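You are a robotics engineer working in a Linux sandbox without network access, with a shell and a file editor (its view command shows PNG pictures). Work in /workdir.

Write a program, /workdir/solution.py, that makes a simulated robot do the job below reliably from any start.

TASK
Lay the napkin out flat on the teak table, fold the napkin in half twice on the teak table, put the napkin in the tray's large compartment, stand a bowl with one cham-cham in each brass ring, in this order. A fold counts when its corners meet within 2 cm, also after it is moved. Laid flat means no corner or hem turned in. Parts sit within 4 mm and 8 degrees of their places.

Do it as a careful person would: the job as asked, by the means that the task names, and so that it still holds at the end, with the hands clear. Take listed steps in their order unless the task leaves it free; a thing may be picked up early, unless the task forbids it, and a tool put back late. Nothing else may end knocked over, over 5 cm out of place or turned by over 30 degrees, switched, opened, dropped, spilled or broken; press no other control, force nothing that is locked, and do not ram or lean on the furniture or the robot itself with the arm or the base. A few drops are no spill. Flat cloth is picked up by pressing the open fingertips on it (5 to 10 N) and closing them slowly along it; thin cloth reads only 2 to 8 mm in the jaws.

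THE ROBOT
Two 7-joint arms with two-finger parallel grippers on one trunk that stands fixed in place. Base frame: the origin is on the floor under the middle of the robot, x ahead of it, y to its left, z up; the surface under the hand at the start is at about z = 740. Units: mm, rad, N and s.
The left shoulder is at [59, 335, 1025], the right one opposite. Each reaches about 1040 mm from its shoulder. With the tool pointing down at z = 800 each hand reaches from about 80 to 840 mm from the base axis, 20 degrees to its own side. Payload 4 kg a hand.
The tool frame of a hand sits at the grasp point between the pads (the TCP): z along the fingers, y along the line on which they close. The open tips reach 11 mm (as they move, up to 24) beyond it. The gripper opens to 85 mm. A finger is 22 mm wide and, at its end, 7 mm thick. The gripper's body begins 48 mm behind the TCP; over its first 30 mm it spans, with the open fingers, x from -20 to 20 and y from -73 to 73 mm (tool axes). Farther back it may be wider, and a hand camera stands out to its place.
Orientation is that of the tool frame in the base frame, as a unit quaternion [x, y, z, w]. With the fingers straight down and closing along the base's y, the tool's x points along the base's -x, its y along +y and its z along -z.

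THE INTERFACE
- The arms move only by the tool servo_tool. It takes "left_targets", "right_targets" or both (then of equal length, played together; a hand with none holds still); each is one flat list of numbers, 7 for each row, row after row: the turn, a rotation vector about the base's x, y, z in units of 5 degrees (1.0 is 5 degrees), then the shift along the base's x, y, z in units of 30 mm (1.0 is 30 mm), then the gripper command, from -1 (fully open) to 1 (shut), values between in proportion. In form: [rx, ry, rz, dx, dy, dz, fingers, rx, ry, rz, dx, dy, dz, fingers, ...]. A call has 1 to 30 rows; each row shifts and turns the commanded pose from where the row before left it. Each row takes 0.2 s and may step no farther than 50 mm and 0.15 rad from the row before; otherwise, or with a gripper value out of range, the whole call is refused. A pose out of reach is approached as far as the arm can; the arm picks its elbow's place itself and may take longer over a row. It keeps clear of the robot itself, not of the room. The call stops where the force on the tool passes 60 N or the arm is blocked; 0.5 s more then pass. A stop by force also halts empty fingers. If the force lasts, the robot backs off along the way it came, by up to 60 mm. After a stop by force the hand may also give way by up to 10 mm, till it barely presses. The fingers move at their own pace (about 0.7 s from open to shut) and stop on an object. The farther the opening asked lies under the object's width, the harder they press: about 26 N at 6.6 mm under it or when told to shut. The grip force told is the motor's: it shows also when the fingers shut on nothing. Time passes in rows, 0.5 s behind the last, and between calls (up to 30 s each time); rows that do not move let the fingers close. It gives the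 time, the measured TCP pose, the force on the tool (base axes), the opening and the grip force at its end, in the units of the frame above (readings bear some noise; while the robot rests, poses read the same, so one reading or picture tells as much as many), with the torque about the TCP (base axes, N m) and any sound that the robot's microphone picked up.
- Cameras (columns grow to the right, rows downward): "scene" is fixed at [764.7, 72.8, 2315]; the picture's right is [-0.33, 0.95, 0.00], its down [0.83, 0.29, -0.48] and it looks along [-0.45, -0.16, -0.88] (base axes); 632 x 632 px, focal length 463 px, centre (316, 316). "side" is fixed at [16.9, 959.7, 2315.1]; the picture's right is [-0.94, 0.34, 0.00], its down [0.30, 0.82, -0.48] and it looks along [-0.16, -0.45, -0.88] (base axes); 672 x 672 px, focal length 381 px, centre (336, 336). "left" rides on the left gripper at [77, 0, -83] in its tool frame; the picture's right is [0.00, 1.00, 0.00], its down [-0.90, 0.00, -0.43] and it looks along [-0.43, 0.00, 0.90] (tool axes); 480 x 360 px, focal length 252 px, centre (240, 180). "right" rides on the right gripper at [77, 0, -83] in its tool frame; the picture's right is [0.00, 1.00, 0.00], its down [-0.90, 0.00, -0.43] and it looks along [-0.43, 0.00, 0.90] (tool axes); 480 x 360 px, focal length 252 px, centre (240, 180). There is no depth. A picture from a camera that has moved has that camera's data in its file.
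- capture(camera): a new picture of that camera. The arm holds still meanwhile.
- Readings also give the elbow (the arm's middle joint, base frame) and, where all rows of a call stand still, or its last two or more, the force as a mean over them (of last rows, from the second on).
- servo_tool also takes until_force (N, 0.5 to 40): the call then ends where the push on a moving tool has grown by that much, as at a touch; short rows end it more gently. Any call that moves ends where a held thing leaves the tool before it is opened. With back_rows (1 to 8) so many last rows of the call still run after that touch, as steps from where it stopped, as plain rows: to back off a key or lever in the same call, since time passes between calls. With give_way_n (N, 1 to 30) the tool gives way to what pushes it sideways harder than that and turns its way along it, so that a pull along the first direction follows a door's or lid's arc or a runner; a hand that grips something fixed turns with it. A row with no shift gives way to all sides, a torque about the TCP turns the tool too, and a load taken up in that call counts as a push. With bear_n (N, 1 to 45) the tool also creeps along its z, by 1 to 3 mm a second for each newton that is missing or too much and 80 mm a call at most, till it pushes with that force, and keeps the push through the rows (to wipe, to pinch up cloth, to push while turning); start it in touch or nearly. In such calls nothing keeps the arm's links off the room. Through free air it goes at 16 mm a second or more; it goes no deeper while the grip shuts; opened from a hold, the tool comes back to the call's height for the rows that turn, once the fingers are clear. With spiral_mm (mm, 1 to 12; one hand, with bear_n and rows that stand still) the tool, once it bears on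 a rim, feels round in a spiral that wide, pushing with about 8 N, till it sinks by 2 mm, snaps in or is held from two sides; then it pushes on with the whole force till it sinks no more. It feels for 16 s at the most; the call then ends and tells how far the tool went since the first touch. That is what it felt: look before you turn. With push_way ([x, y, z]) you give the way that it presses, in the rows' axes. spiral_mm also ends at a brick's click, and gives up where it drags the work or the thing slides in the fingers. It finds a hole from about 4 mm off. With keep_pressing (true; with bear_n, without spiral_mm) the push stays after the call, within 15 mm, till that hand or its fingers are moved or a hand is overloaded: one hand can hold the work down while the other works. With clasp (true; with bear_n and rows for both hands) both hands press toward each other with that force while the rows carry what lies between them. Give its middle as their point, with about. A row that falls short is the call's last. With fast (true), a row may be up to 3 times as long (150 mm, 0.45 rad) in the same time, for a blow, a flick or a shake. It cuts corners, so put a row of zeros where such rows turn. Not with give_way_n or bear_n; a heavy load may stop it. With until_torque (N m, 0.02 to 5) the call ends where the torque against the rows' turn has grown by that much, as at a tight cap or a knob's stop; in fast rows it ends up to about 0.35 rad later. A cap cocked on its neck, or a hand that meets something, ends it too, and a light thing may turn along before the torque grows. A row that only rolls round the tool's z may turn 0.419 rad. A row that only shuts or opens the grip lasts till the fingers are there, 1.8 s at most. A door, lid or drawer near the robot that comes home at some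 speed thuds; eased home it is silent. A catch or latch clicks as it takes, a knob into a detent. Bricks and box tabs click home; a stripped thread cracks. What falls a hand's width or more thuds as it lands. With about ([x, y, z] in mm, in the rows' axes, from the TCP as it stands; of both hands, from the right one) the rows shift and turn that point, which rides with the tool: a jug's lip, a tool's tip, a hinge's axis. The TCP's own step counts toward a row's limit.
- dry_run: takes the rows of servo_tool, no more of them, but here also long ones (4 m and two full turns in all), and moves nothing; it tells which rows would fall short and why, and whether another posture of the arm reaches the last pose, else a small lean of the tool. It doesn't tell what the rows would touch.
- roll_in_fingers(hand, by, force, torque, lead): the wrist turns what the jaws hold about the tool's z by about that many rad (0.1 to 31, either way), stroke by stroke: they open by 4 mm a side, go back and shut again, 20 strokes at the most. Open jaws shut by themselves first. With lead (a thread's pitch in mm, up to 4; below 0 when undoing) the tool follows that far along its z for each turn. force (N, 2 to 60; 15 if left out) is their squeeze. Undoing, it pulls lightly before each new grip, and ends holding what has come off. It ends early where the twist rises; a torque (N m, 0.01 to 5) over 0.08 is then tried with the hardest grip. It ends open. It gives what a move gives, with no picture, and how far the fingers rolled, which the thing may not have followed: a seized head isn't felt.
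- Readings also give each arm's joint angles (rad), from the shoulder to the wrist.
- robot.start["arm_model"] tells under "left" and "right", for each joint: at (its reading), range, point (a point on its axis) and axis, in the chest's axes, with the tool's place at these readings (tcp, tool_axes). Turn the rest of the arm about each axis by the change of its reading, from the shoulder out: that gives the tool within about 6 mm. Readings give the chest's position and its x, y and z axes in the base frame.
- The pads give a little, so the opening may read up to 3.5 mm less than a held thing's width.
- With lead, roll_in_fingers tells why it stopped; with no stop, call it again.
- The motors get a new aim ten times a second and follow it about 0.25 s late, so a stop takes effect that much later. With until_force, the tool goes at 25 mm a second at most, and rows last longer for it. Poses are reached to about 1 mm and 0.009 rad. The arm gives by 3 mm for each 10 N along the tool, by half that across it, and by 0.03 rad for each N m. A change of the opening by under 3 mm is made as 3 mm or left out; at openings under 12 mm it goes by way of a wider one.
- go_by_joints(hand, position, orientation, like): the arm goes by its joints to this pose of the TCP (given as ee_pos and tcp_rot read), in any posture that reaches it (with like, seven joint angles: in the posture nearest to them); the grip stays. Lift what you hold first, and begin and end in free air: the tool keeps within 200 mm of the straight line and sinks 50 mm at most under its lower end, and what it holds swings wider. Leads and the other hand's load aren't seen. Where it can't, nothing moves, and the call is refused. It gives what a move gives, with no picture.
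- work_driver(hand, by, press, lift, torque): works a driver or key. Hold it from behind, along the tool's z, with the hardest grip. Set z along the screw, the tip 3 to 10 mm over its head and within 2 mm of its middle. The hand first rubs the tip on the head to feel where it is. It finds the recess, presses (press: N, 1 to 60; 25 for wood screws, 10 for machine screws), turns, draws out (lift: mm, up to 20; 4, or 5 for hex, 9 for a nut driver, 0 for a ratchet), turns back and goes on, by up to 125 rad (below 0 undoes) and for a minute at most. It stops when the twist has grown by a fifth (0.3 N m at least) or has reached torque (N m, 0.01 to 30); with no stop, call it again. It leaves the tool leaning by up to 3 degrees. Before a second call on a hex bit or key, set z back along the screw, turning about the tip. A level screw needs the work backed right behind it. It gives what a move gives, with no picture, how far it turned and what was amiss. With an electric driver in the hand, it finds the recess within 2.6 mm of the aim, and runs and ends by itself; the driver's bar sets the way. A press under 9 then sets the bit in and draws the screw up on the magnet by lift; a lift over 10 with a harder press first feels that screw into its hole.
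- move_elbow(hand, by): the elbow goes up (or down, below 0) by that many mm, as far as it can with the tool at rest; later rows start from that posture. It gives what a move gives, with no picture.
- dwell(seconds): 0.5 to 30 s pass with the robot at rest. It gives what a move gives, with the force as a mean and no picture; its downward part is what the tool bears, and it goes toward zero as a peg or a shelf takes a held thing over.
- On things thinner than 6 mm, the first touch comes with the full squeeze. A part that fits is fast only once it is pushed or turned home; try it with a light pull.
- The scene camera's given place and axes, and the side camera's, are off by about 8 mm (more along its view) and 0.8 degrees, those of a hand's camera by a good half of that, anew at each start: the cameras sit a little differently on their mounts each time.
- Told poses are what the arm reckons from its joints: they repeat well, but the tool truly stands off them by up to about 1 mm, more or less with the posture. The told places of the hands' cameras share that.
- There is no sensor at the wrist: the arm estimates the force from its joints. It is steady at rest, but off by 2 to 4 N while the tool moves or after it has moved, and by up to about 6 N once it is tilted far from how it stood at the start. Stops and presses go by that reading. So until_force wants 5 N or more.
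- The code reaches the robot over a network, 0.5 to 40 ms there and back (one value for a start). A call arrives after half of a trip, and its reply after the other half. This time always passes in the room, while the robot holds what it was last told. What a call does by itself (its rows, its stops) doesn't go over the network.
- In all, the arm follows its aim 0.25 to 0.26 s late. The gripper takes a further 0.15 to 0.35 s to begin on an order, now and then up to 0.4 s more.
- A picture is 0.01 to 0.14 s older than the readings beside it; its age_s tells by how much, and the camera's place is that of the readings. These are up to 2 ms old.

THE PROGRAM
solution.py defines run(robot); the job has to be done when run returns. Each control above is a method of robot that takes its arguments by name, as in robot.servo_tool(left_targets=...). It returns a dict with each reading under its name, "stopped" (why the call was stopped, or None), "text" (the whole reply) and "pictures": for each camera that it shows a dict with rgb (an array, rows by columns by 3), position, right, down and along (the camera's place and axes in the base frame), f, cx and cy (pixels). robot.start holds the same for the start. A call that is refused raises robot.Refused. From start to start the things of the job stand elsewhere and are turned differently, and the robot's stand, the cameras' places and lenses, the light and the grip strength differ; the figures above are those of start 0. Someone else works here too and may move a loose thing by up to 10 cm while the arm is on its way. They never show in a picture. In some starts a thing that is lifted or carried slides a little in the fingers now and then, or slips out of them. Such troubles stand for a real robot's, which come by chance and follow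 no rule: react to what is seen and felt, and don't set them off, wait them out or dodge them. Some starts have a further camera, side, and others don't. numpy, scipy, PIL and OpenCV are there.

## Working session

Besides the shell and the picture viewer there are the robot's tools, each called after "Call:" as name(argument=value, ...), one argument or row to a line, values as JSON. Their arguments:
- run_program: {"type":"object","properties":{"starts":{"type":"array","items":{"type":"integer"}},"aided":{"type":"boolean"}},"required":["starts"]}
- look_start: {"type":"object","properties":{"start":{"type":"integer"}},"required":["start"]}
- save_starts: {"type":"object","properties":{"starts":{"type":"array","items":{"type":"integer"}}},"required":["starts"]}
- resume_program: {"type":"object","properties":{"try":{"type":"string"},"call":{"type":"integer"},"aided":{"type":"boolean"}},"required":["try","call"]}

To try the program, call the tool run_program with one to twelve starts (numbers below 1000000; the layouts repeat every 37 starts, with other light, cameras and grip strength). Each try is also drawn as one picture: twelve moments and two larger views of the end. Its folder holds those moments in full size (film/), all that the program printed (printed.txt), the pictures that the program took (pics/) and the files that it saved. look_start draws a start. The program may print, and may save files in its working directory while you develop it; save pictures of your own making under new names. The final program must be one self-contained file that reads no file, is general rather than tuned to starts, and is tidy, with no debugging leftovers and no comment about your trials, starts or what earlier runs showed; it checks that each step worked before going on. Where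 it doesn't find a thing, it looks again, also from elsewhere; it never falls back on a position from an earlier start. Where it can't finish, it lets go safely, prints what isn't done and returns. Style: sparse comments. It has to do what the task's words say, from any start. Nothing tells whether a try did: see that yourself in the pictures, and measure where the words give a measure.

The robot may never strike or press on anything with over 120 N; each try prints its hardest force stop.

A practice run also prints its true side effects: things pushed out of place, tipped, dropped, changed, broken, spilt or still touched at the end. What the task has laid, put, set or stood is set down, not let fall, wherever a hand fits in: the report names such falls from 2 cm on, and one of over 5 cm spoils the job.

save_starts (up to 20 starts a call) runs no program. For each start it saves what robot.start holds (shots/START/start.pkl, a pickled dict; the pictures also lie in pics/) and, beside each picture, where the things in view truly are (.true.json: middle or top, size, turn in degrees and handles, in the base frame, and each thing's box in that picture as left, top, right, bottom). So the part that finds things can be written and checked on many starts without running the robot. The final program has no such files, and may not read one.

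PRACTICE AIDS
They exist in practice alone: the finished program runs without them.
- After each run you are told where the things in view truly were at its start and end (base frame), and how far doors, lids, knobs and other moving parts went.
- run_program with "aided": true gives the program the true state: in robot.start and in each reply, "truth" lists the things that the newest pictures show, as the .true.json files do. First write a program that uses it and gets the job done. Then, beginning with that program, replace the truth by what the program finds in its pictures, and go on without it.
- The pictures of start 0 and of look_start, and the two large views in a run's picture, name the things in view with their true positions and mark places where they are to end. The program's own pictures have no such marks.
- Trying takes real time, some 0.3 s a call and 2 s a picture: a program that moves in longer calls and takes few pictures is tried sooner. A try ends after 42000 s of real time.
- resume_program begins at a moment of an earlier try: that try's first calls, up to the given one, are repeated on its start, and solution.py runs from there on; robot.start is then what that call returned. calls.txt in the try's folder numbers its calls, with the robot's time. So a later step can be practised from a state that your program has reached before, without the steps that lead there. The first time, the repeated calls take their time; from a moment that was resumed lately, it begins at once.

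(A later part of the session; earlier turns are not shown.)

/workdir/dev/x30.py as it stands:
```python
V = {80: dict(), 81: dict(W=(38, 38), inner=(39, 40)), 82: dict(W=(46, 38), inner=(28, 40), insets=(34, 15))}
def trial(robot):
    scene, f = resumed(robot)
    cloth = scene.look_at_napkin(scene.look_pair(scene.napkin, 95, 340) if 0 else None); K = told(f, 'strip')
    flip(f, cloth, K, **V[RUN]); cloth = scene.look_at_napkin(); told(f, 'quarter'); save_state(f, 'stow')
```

View /workdir/dev/t.png

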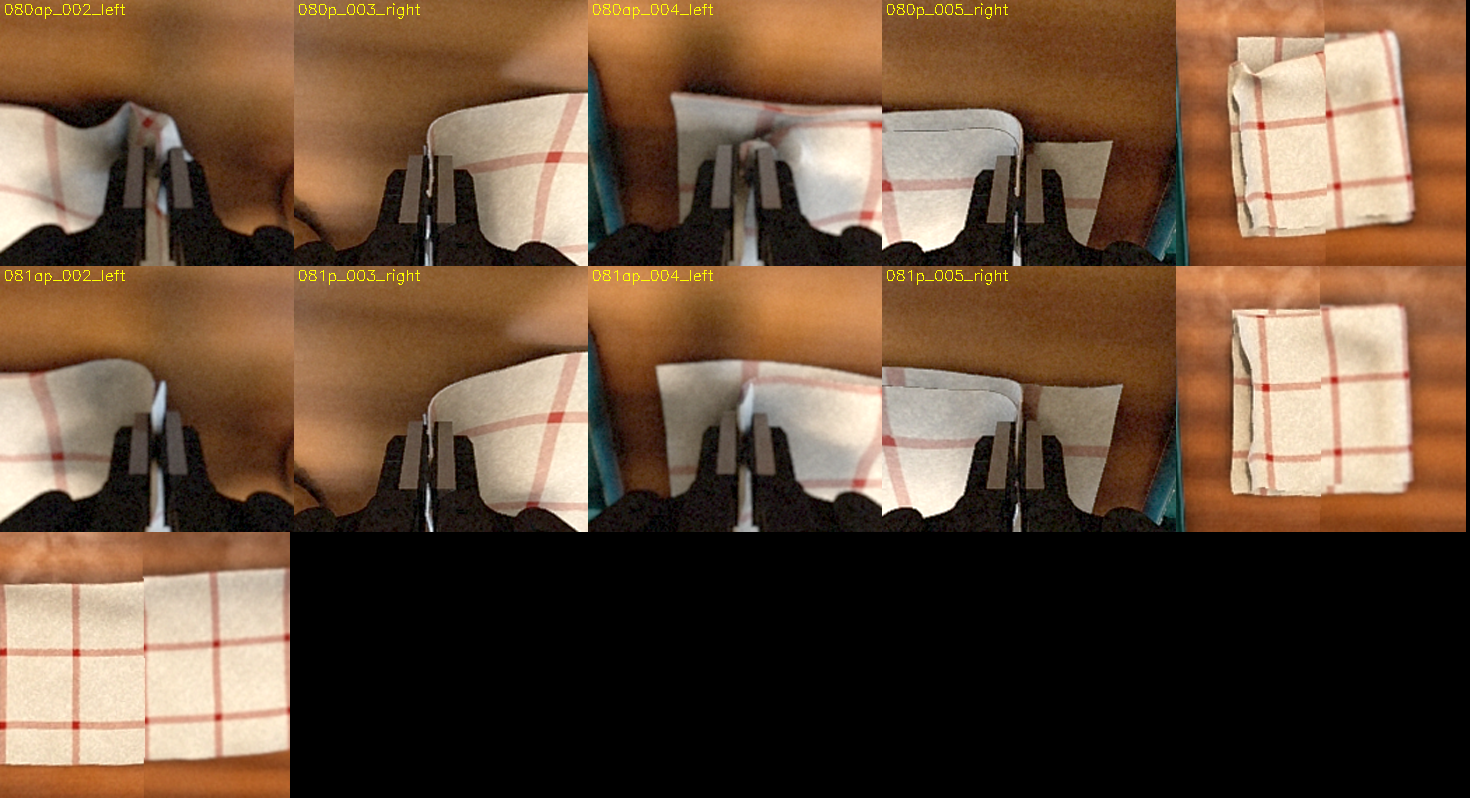

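```bash
cd /workdir; wc -l dev/p*.py dev/tail.py dev/xf.py dev/x30.py dev/x29.py
```

```text
   421 dev/p1.py
   392 dev/p1_065.py
   417 dev/p1_071.py
   359 dev/p1n.py
   186 dev/p2.py
   365 dev/p3.py
   517 dev/p4.py
   293 dev/p4_020.py
   310 dev/p4_028.py
   382 dev/p4_033.py
   403 dev/p4_047.py
   427 dev/p4_048.py
   431 dev/p4_058.py
   447 dev/p4_065.py
   478 dev/p4_071.py
    67 dev/tail.py
    70 dev/xf.py
     5 dev/x30.py
    34 dev/x29.py
  6004 total
```

```bash
cd /workdir; cat dev/p1.py
```

```text
"""Lay out and fold the napkin, put it in the tray, and serve two bowls of cham-cham."""
import contextlib
import itertools

import cv2
import numpy as np
from scipy import ndimage
from scipy.optimize import minimize
from scipy.spatial.transform import Rotation

TABLE, TABLE_SIZE = 740.0, np.array([580.0, 955.0])
NAPKIN, FIRST_STRIPE = 310.0, 31.0
TRAY_FLOOR, TRAY_RIM, TRAY_SIZE = TABLE + 4, TABLE + 18, (310.0, 210.0)
RING_TOP, RING_INNER, RING_OUTER = TABLE + 8, 36.0, 41.0
BOWL_RADIUS, BOWL_HEIGHT = 37.5, 28.0
PLATE_RADIUS, PLATE_RIM, PLATE_FLOOR = 70.0, TABLE + 16, TABLE + 5
SWEET_LENGTH, SWEET_WIDTH, SWEET_HEIGHT = 46.0, 24.0, 20.0

HANDS = ('left', 'right')
SIDE = {'left': 1, 'right': -1}
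OTHER = {'left': 'right', 'right': 'left'}
SHOULDER = {hand: np.array([59.0, 335.0 * side, 1025.0]) for hand, side in SIDE.items()}
CAMERA_AT = np.array([77.0, 0.0, -83.0])
CAMERA_AXES = np.array([[0, 1, 0], [-0.9027, 0, -0.4302], [-0.4302, 0, 0.9027]])
UPPER_ARM, FOREARM, WRIST = 420.8, 314.4, 309.5
DOWN = Rotation.from_quat([0, 1, 0, 0])
OPEN = 85.0
CLEAR, CARRY = TABLE + 100, 38.0
CLOTH, LANE = TABLE + 1.4, 355.0
FINGER, PINCH, PRESS = 22.0, 46.0, 7.5
HANGING, HALF_HANGING, QUARTER_HANGING = 256.0, 136.0, 203.0
TRIES = 4
HANDED = -1


class Trouble(Exception):
    """A step did not work out."""


def norm(v):
    return float(np.linalg.norm(v))


def unit(v):
    return np.asarray(v, float) / (norm(v) + 1e-9)


def heading(v):
    return float(np.degrees(np.arctan2(v[1], v[0])))


def way(degrees):
    return np.array([np.cos(np.radians(degrees)), np.sin(np.radians(degrees))])


def wrapped(degrees):
    return (degrees + 180) % 360 - 180


def left_of(v):
    return np.array([-v[1], v[0]])


# ---------------------------------------------------------------- pictures

def mount_offset(picture):
    """Shift (mm) and roll (rad) of a hand camera on its mount, from the edges of the open pads."""
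    edges = [((11, 44, 6), (11, 44, -23.5), (0, 1, 0), 2), ((11, 49.2, -2), (11, 49.2, -23.5), (0, -1, 0), 2),
             ((11, 45, -25.5), (11, 48.2, -25.5), (0, 0, 1), 2), ((11, 43, 8.7), (11, 44, 8.7), (0, 0, 1), 0),
             ((-11, 42.5, 4), (-11, 42.5, -20), (-1, 0, 0), 0), ((7, 42.5, 11.8), (-6, 42.5, 11.8), (0, 0, 1), 0)]
    pairs, channels = [], []
    for (start, end, brighter, channel), side in itertools.product(edges, (1, -1)):
        line = np.linspace(start, end, 8)
        pairs.append(np.stack([line + 0.5 * np.array(brighter), line - 0.5 * np.array(brighter)]) * (1, side, 1))
        channels += [channel] * 8
    points = (np.concatenate(pairs, 1) - CAMERA_AT) @ CAMERA_AXES.T
    root = np.sqrt(picture['rgb'].astype(np.float32))

    def contrast(image, guesses, enough):
        seen = points - guesses[:, None, None, :3]
        u, v = np.moveaxis(seen[..., :2] / seen[..., 2:] * picture['f'], -1, 0)
        roll = guesses[:, 3, None, None] / 200
        where = [picture['cy'] - 0.5 + v + roll * u, picture['cx'] - 0.5 + u - roll * v, np.broadcast_to(channels, u.shape)]
        level = ndimage.map_coordinates(image, where, order=1)
        return np.tanh((level[:, 0] - level[:, 1]) / enough).mean(1)

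    grid = np.mgrid[-11:12, -11:12, -18:19:2, 0:1].reshape(4, -1).T.astype(float)
    likely = -0.004 * ((grid[:, :3] / (3, 3, 6)) ** 2).sum(1)
    best = grid[np.argmax(contrast(cv2.GaussianBlur(root, (0, 0), 1.5), grid, 0.5) + likely)]
    fine = cv2.GaussianBlur(root, (0, 0), 0.8)
    best = minimize(lambda guess: -contrast(fine, guess[None], 20)[0], best, method='Nelder-Mead',
                    options={'initial_simplex': np.vstack([best, best + np.eye(4)]), 'xatol': 0.03, 'fatol': 5e-5}).x
    return best[:3] - (0, 0, 1), best[3] / 200


class Shot:
    """A picture from a hand camera, with the mount's offset taken out."""

    def __init__(self, picture, offset, past_fingers=False):
        axes = np.array([picture['right'], picture['down'], picture['along']], float)
        self.rgb = picture['rgb'].astype(np.float32)
        self.centre = np.array(picture['position']) + offset[0] @ axes
        self.axes = Rotation.from_rotvec([0, 0, offset[1]]).as_matrix() @ axes
        self.f, self.cx, self.cy = picture['f'], picture['cx'], picture['cy']
        self.past_fingers = past_fingers

    def sample(self, points):
        """The colours at these points, and which of them are in view and clear of the open fingers."""
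        seen = (points - self.centre) @ self.axes.T
        u, v = np.moveaxis(seen[..., :2] / np.maximum(seen[..., 2:], 1) * self.f, -1, 0)
        inside = (abs(u) < self.cx - 2) & (abs(v) < self.cy - 2)
        clear = (v < 25 + 0.5 * np.maximum(abs(u) - 135, 0)) | ((abs(u) < 64) & (v < 130)) | self.past_fingers
        colours = cv2.remap(self.rgb, (u + self.cx - 0.5).astype(np.float32), (v + self.cy - 0.5).astype(np.float32),
                            cv2.INTER_CUBIC)
        return np.maximum(colours, 0), inside & clear


class Plan:
    """The level z seen from straight above, put together from shots. Rows run along x, columns along y."""

    def __init__(self, shots, z, centre, half, scale):
        size = np.broadcast_to(2 * np.asarray(half) / scale, 2).astype(int)
        self.shots, self.scale, self.origin = shots, scale, np.asarray(centre[:2], float) - half
        self.xy = self.origin + scale * np.moveaxis(np.mgrid[:size[0], :size[1]], 0, -1)
        points = np.dstack([self.xy, np.full(size, z)])
        self.rgb, best = np.zeros((*size, 3), np.float32), np.zeros(size)
        for shot in shots:
            colours, clear = shot.sample(points)
            shared = clear & (best > 0)
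            pale = shared & np.all([rgb.min(-1) > 0.5 * rgb.max(-1) + 10 for rgb in (colours, self.rgb)], 0)
            shared = pale if pale.sum() * scale ** 2 > 6000 else shared
            if shared.sum() > 500:
                colours *= np.median((self.rgb[shared] + 4) / (colours[shared] + 4), 0)
            steepness = clear * (shot.centre[2] - z) / np.linalg.norm(points - shot.centre, axis=-1)
            self.rgb[steepness > best] = colours[steepness > best]
            best = np.maximum(best, steepness)
        self.seen = best > 0
        level = np.log(self.blur(self.rgb, 1.0) + 4)
        self.red, self.yellow, self.light = level[..., 0] - level[..., 1], level[..., 1] - level[..., 2], level[..., 1]
        self.woody = np.minimum(self.red, self.yellow)
        self.teal = self.seen & (self.red < -0.3)
        self.cream = np.clip((self.yellow - self.red) / 0.2, 0, 1.2) * (self.red < 0.36) * ~self.teal
        self.brass = self.seen * np.clip((self.yellow - np.maximum(self.red, 0) - 0.1) / 0.3, 0, 1)

    def blur(self, image, mm):
        return cv2.GaussianBlur(image.astype(np.float32), (0, 0), mm / self.scale)

    def disc(self, mm):
        width = 2 * max(1, round(mm / self.scale)) + 1
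        return cv2.getStructuringElement(cv2.MORPH_ELLIPSE, (width, width))

    def shape(self, mask, operation, mm):
        return cv2.morphologyEx(mask.astype(np.uint8), operation, self.disc(mm)) > 0

    def within(self, centre, radius):
        return np.linalg.norm(self.xy - centre, axis=-1) < radius

    def at(self, image, points):
        index = (np.asarray(points) - self.origin) / self.scale
        return ndimage.map_coordinates(image.astype(np.float32), np.moveaxis(index, -1, 0), order=1)

    def peaks(self, score, least, apart):
        found, score = [], score.copy()
        while score.max() > least:
            index = np.unravel_index(np.argmax(score), score.shape)
            found.append(self.xy[index])
            score[self.within(self.xy[index], apart)] = least
        return found

    def ovals(self, length, width, headings=(0,), fill=None):
        """For each heading and centre, how well an oval with these half axes runs along edges and encloses the fill."""
        root = self.blur(np.sqrt(self.rgb), max(0.8, 0.7 * self.scale))
        gx, gy = (np.gradient(root, axis=axis) for axis in (0, 1))
        gain = self.shape(self.seen, cv2.MORPH_ERODE, 3 * self.scale) / ((gx ** 2 + gy ** 2).sum(-1) + 0.25)
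        edges = ((gx + 1j * gy) ** 2).sum(-1) * gain
        reach = int(length / self.scale) + 6
        grid = self.scale * np.moveaxis(np.mgrid[-reach:reach + 1, -reach:reach + 1], 0, -1)
        scores = []
        for along in map(way, headings):
            level = np.linalg.norm(grid @ np.array([along / length, left_of(along) / width]).T, axis=-1)
            normal = np.gradient(level, axis=0) + 1j * np.gradient(level, axis=1) + 1e-9
            outside = (level - 1) / abs(normal)
            band = np.exp(-0.5 * outside ** 2)
            turn = band * (normal / abs(normal)) ** 2 / band.sum()
            scores.append(correlate(edges.real, turn.real) + correlate(edges.imag, turn.imag))
            if fill is not None:
                inner, outer = outside < 0, (outside > 0) & (outside < 5)
                scores[-1] += correlate(fill, inner / inner.sum() - outer / outer.sum())
        return np.array(scores)

    def stripe(self, point, across):
        """The middle of the napkin's stripe that runs past a point, or the point itself where none shows."""
        offsets = np.arange(-28, 28, 0.25)
        band = point + offsets[:, None, None] * across + np.outer(np.arange(-9, 10), left_of(across))
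        profile = np.median(self.at(self.red - self.yellow, band), 1)
        profile = (ndimage.gaussian_filter1d(profile, 10) - ndimage.gaussian_filter1d(profile, 32)) * (abs(offsets) < 20)
        return point + offsets[np.argmax(profile)] * across * (profile.max() > 0.015)

    def share(self, mask, radius):
        """For each centre, the share of a disc that the mask covers."""
        return correlate(mask & self.seen, self.disc(radius) / self.disc(radius).sum())


def correlate(image, kernel):
    return cv2.filter2D(image.astype(np.float32), -1, kernel, borderType=cv2.BORDER_CONSTANT)


def largest(mask, weight=None):
    labels, count = ndimage.label(mask)
    if not count:
        return mask
    return labels == 1 + np.argmax(ndimage.sum(mask if weight is None else weight, labels, range(1, count + 1)))


def find_table(plan):
    """Lower and upper corner of the teak top: the box of its size that holds the most light wood."""
    wood = plan.seen & (plan.woody > 0.2)
    if wood.sum() * plan.scale ** 2 < 40000:
        return None
    wood &= plan.light > np.percentile(plan.light[wood], 70) - 0.65
    wood &= plan.woody > 0.5 * np.median(plan.woody[wood])
    score = ndimage.uniform_filter(wood - 0.3 * plan.seen, np.round(TABLE_SIZE / plan.scale).astype(int), mode='constant')
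    return plan.xy[score > score.max() - 0.001].mean(0) + np.outer((-0.5, 0.5), TABLE_SIZE)


def find_tray(plan, allowed):
    """Lower and upper corner of the tray's rim. Its floor may be white with glare, so the walls have to do."""
    walls = plan.shape(plan.seen & allowed & (plan.red < -0.25), cv2.MORPH_OPEN, 1.5)
    tray = walls & largest(plan.shape(walls, cv2.MORPH_DILATE, 9))
    if not tray.any() or abs(np.ptp(plan.xy[tray], axis=0) - TRAY_SIZE).max() > 18:
        return None
    return np.array([plan.xy[tray].min(0), plan.xy[tray].max(0)])


def find_rings(plan):
    reach = int((RING_OUTER + 6) / plan.scale)
    radius = plan.scale * np.hypot(*np.mgrid[-reach:reach + 1, -reach:reach + 1])
    ring = (radius > RING_INNER) & (radius < RING_OUTER)
    around = (abs(radius - RING_INNER + 3) < 2) | (abs(radius - RING_OUTER - 3) < 2)
    score = correlate(plan.blur(plan.brass, 0.8), ring / ring.sum() - around / around.sum())
    return plan.peaks(score, 0.25, 2 * RING_OUTER)


def find_dishes(plan, radius, allowed=True):
    """Centres of round grey or white dishes, the clearest first. An empty ring in glare is none."""
    grey = plan.share((plan.red < 0.3) & ~plan.teal & (plan.light > 3), radius - 4)
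    around = plan.share(plan.brass > 0.5, 45) - 0.44 * plan.share(plan.brass > 0.5, 30)
    wood, sweet = plan.share(plan.red > 0.3, radius + 25), plan.share(plan.cream > 0.5, 18)
    return [centre for centre in plan.peaks(plan.ovals(radius, radius)[0] * (grey > 0.4) * allowed, 0.4, 1.7 * radius)
            if plan.at(grey, [centre]) > 0.6 and plan.at((around < 0.1) | (wood > 0.3) | (sweet > 0.3), [centre])]


def find_sweets(plan, allowed=True):
    """Centre and heading of each cham-cham, the clearest first."""
    headings = np.arange(0, 180, 6)
    scores = plan.ovals(SWEET_LENGTH / 2, SWEET_WIDTH / 2, headings, plan.cream)
    best = scores.max(0) * (plan.share(plan.cream > 0.4, 8) > 0.7) * allowed
    return [(centre, headings[np.argmax([plan.at(score, [centre])[0] for score in scores])])
            for centre in plan.peaks(best, 0.85, SWEET_WIDTH - 2)]


class Corner:
    """A tip of the napkin's outline: its place, the ways its two edges leave it, and how like a true corner it is."""

    def __init__(self, index, place, ahead, back):
        self.index, self.place, self.ahead, self.back = index, place, ahead, back
        self.inward = unit(left_of(ahead) - left_of(back))
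        self.angle = float(np.degrees(np.arccos(np.clip(ahead @ back, -1, 1))))
        self.square = self.pattern = 0.0

    @property
    def clean(self):
        return self.square > 0.7 and self.pattern > 0.64

    @property
    def likeness(self):
        return self.square + max(self.pattern, 0)


class Cloth:
    """The napkin as it lies in a plan."""

    def __init__(self, plan, allowed):
        self.plan = plan
        pale = plan.seen & allowed & (plan.red > -0.2) & (plan.light > 2.6)
        pink = plan.red - plan.yellow
        stripes = pale & (pink > 0.03) & (plan.woody < 0.35)
        weight = pale & (plan.red > -0.05) & (pink > -0.3)
        pink = np.maximum(pink - plan.blur(pink * weight, 9) / (plan.blur(weight, 9) + 1e-3), 0) * weight
        stripes &= plan.blur(pink, 1.3) > 0.09
        core = largest(plan.shape(pale & (plan.woody < 0.3), cv2.MORPH_OPEN, 4), stripes)
        if (core & stripes).sum() * plan.scale ** 2 < 300:
            raise Trouble('the napkin is not in view')
        around = plan.shape(stripes & core, cv2.MORPH_DILATE, 5)
        white = np.median(plan.woody[around])
        self.mask = self.grow(around & (plan.woody < white + 0.07) & (plan.red > white - 0.1), ~pale, white)
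        self.pink = plan.blur(np.minimum(pink, 0.14) * self.mask, 1.5)
        self.area = self.mask.sum() * plan.scale ** 2
        self.centre = plan.xy[self.mask].mean(0)
        self.whole = not (plan.shape(self.mask, cv2.MORPH_DILATE, 4) & ~np.pad(plan.seen[1:-1, 1:-1], 1)).any()
        self.outline = self.trace()
        self.corners = self.find_corners()

    def grow(self, seeds, barred, white):
        """Floods from the stripes and from plain wood and tray, so that glare beside the cloth is left out."""
        plan = self.plan
        plain = (plan.woody > white + 0.23) | (plan.red < white - 0.2)
        markers = np.where(barred | plan.shape(plain, cv2.MORPH_ERODE, 2), 1, 2 * seeds)
        relief = np.dstack([250 * plan.woody + 60, 70 * np.log(plan.blur(plan.rgb[..., 2], 1) + 4) - 150, 0 * plan.woody])
        flooded = cv2.watershed(np.clip(relief, 0, 255).astype(np.uint8), markers.astype(np.int32))
        mask = plan.blur(np.select([flooded == 2, flooded < 0], [1, 0.5]), 1.2) > 0.5
        return ndimage.binary_fill_holes(largest(plan.shape(mask, cv2.MORPH_OPEN, 2), seeds))

    def trace(self):
        """The outline, counterclockwise, a point for each millimetre."""
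        contour = max(cv2.findContours(self.mask.astype(np.uint8), cv2.RETR_EXTERNAL, cv2.CHAIN_APPROX_NONE)[0], key=len)
        points = self.plan.origin + self.plan.scale * contour[:, 0, ::-1]
        if cv2.contourArea(points.astype(np.float32), oriented=True) < 0:
            points = points[::-1]
        points = ndimage.gaussian_filter1d(points, 1.0, axis=0, mode='wrap')
        run = np.r_[0, np.cumsum(np.linalg.norm(np.diff(points, axis=0), axis=1))]
        return np.column_stack([np.interp(np.arange(0, run[-1]), run, column) for column in points.T])

    def find_corners(self):
        outline = self.outline
        ahead, back = np.roll(outline, -14, 0) - outline, np.roll(outline, 14, 0) - outline
        inner = np.degrees(np.arctan2(back[:, 1], back[:, 0]) - np.arctan2(ahead[:, 1], ahead[:, 0])) % 360
        tips = list(np.flatnonzero((inner < 140) & (inner == ndimage.minimum_filter1d(inner, 25, mode='wrap'))))
        for farthest in np.argmax(outline @ way(np.arange(45, 360, 90)), 0):
            if all(norm(outline[farthest] - outline[tip]) > 40 for tip in tips):
                tips.append(farthest)
        corners = []
        for index in tips:
            arms = [np.take(outline, index + sign * np.arange(5, 26), 0, mode='wrap') for sign in (1, -1)]
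            ways = [unit(arm[10:].mean(0) - arm[:11].mean(0)) for arm in arms]
            normals = np.array([left_of(w) for w in ways])
            place = np.linalg.lstsq(normals, [n @ arm.mean(0) for n, arm in zip(normals, arms)], rcond=None)[0]
            corner = Corner(index, place if norm(place - outline[index]) < 7 else outline[index], *ways)
            self.judge(corner)
            corners.append(corner)
        return corners

    def judge(self, corner):
        """Compares the outline with a right angle, and the stripes with those of a true corner."""
        sides = np.array([way(heading(corner.inward) + turn) for turn in (-45, 45)])
        grid = np.moveaxis(np.mgrid[-13:28:2, -13:28:2], 0, -1)
        cloth, quadrant = self.plan.at(self.mask, corner.place + grid @ sides), (grid > 0).all(-1)
        weight = np.exp(-np.linalg.norm(grid, axis=-1) / 15)
        corner.square = 1 - (weight * abs(cloth - quadrant)).sum() / (weight * quadrant).sum()
        sides = np.array([way(heading(corner.inward) + turn * np.clip(corner.angle, 76, 104)) for turn in (-0.5, 0.5)])
        grid = np.moveaxis(np.mgrid[4:52:2, 4:52:2], 0, -1)
        seen = (self.plan.at(self.pink, corner.place + grid @ sides) + 1e-6 * grid[..., 0]).ravel()
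        corner.pattern = max(np.corrcoef(seen, np.exp(-0.5 * ((grid - stripes) / 4) ** 2).sum(-1).ravel())[0, 1]
                             for stripes in itertools.product(FIRST_STRIPE + np.array([-4, -1, 2, 5]), repeat=2))

    def quadrangle(self):
        """The corners near right, far right, far left and near left, by lines fitted to the sides."""
        box = cv2.boxPoints(cv2.minAreaRect(self.outline.astype(np.float32)))
        if cv2.contourArea(box, oriented=True) < 0:
            box = box[::-1]
        box = np.roll(box, -np.argmax((np.roll(box, -1, 0) - box)[:, 0] / np.linalg.norm(np.roll(box, -1, 0) - box, axis=1)), 0)
        sides = np.roll(box, -1, 0) - box
        gaps = np.array([(self.outline - start) @ left_of(unit(side)) for start, side in zip(box, sides)])
        lines = []
        for k in range(4):
            points = self.outline[np.argmin(gaps, 0) == k]
            line = cv2.fitLine(points.astype(np.float32), cv2.DIST_HUBER, 0, 0.01, 0.01).ravel()
            lines.append((left_of(line[:2]), left_of(line[:2]) @ line[2:]))
        return np.array([np.linalg.lstsq([lines[k - 1][0], lines[k][0]], [lines[k - 1][1], lines[k][1]], rcond=None)[0]
                         for k in range(4)])

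    def measures(self, short, long, spare):
        """Whether the napkin fills a rectangle of this size and stands out by no more than so much."""
        sides = np.sort(cv2.minAreaRect(self.outline.astype(np.float32))[1]) - (short, long)
        return self.whole and sides.min() > -10 and sides.max() < spare and self.area > 0.92 * short * long

    def length(self):
        return 2 * cv2.minEnclosingCircle(self.outline.astype(np.float32))[1]

    def halved(self):
        return self.measures(NAPKIN / 2, NAPKIN, 21)

    def quartered(self):
        return self.measures(NAPKIN / 2, NAPKIN / 2, 30)

    def square(self, roughly):
        """For the twice folded napkin: its corners from its old centre along the second crease and on, and the way of that crease."""
        corners = self.quadrangle()[::HANDED]
        corners = np.roll(corners, -np.argmax([unit(corners[k - 3] - corners[k]) @ roughly for k in range(4)]), 0)
        return corners, unit(corners[1:3].sum(0) - corners[::3].sum(0))

    def shortfall(self, roughly):
        """How far the layers below stand out beyond the top layer's free corner, which its crossing stripes give away."""
        corners, crease = self.square(roughly)
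        sides = np.array([crease, HANDED * left_of(crease)])
        crossings = corners[2] + np.moveaxis(np.mgrid[-66:-12, -72:-12], 0, -1).reshape(-1, 2) @ sides
        guesses = []
        for turn in range(-15, 10, 3):
            ways = way(heading(crease) + HANDED * (turn + np.array([0, 90]))).T
            arms = [self.plan.at(self.pink, crossings[:, None] + np.outer(np.arange(-50, 24, 2), w)).mean(1) for w in ways]
            score = arms[0] * arms[1]
            guesses.append((score.max(), *(crossings[np.argmax(score)] + FIRST_STRIPE * ways.sum(0))))
        beyond = (self.outline - max(guesses)[1:]) @ sides.T
        return norm([np.max(beyond[abs(beyond[:, 1 - k]) < 28, k], initial=0) for k in (0, 1)])

    def skew(self):
        corners = self.quadrangle()
        return heading(corners[1:3].sum(0) - corners[::3].sum(0))

    def tucked(self):
        """The side on which a far corner of the spread napkin is turned in, if any."""
        gaps = [np.linalg.norm(self.outline - corner, axis=1).min() for corner in self.quadrangle()[1:3]]
        if self.area > 0.98 * NAPKIN ** 2 and 11 < max(gaps) < 30:
            return 'right' if gaps[0] > gaps[1] else 'left'

    def lies_flat(self):
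        tips = [min(self.corners, key=lambda tip: norm(tip.place - corner)) for corner in self.quadrangle()]
        sides = np.array([norm(tips[k].place - tips[k - 1].place) for k in range(4)])
        diagonals = [norm(tips[k].place - tips[k + 2].place) for k in range(2)]
        return (self.whole and self.area > 0.98 * NAPKIN ** 2 and abs(sides - NAPKIN - 1).max() < 15
                and np.ptp(diagonals) < 26 and all(tip.square > 0.68 and tip.pattern > 0.55 for tip in tips))
```

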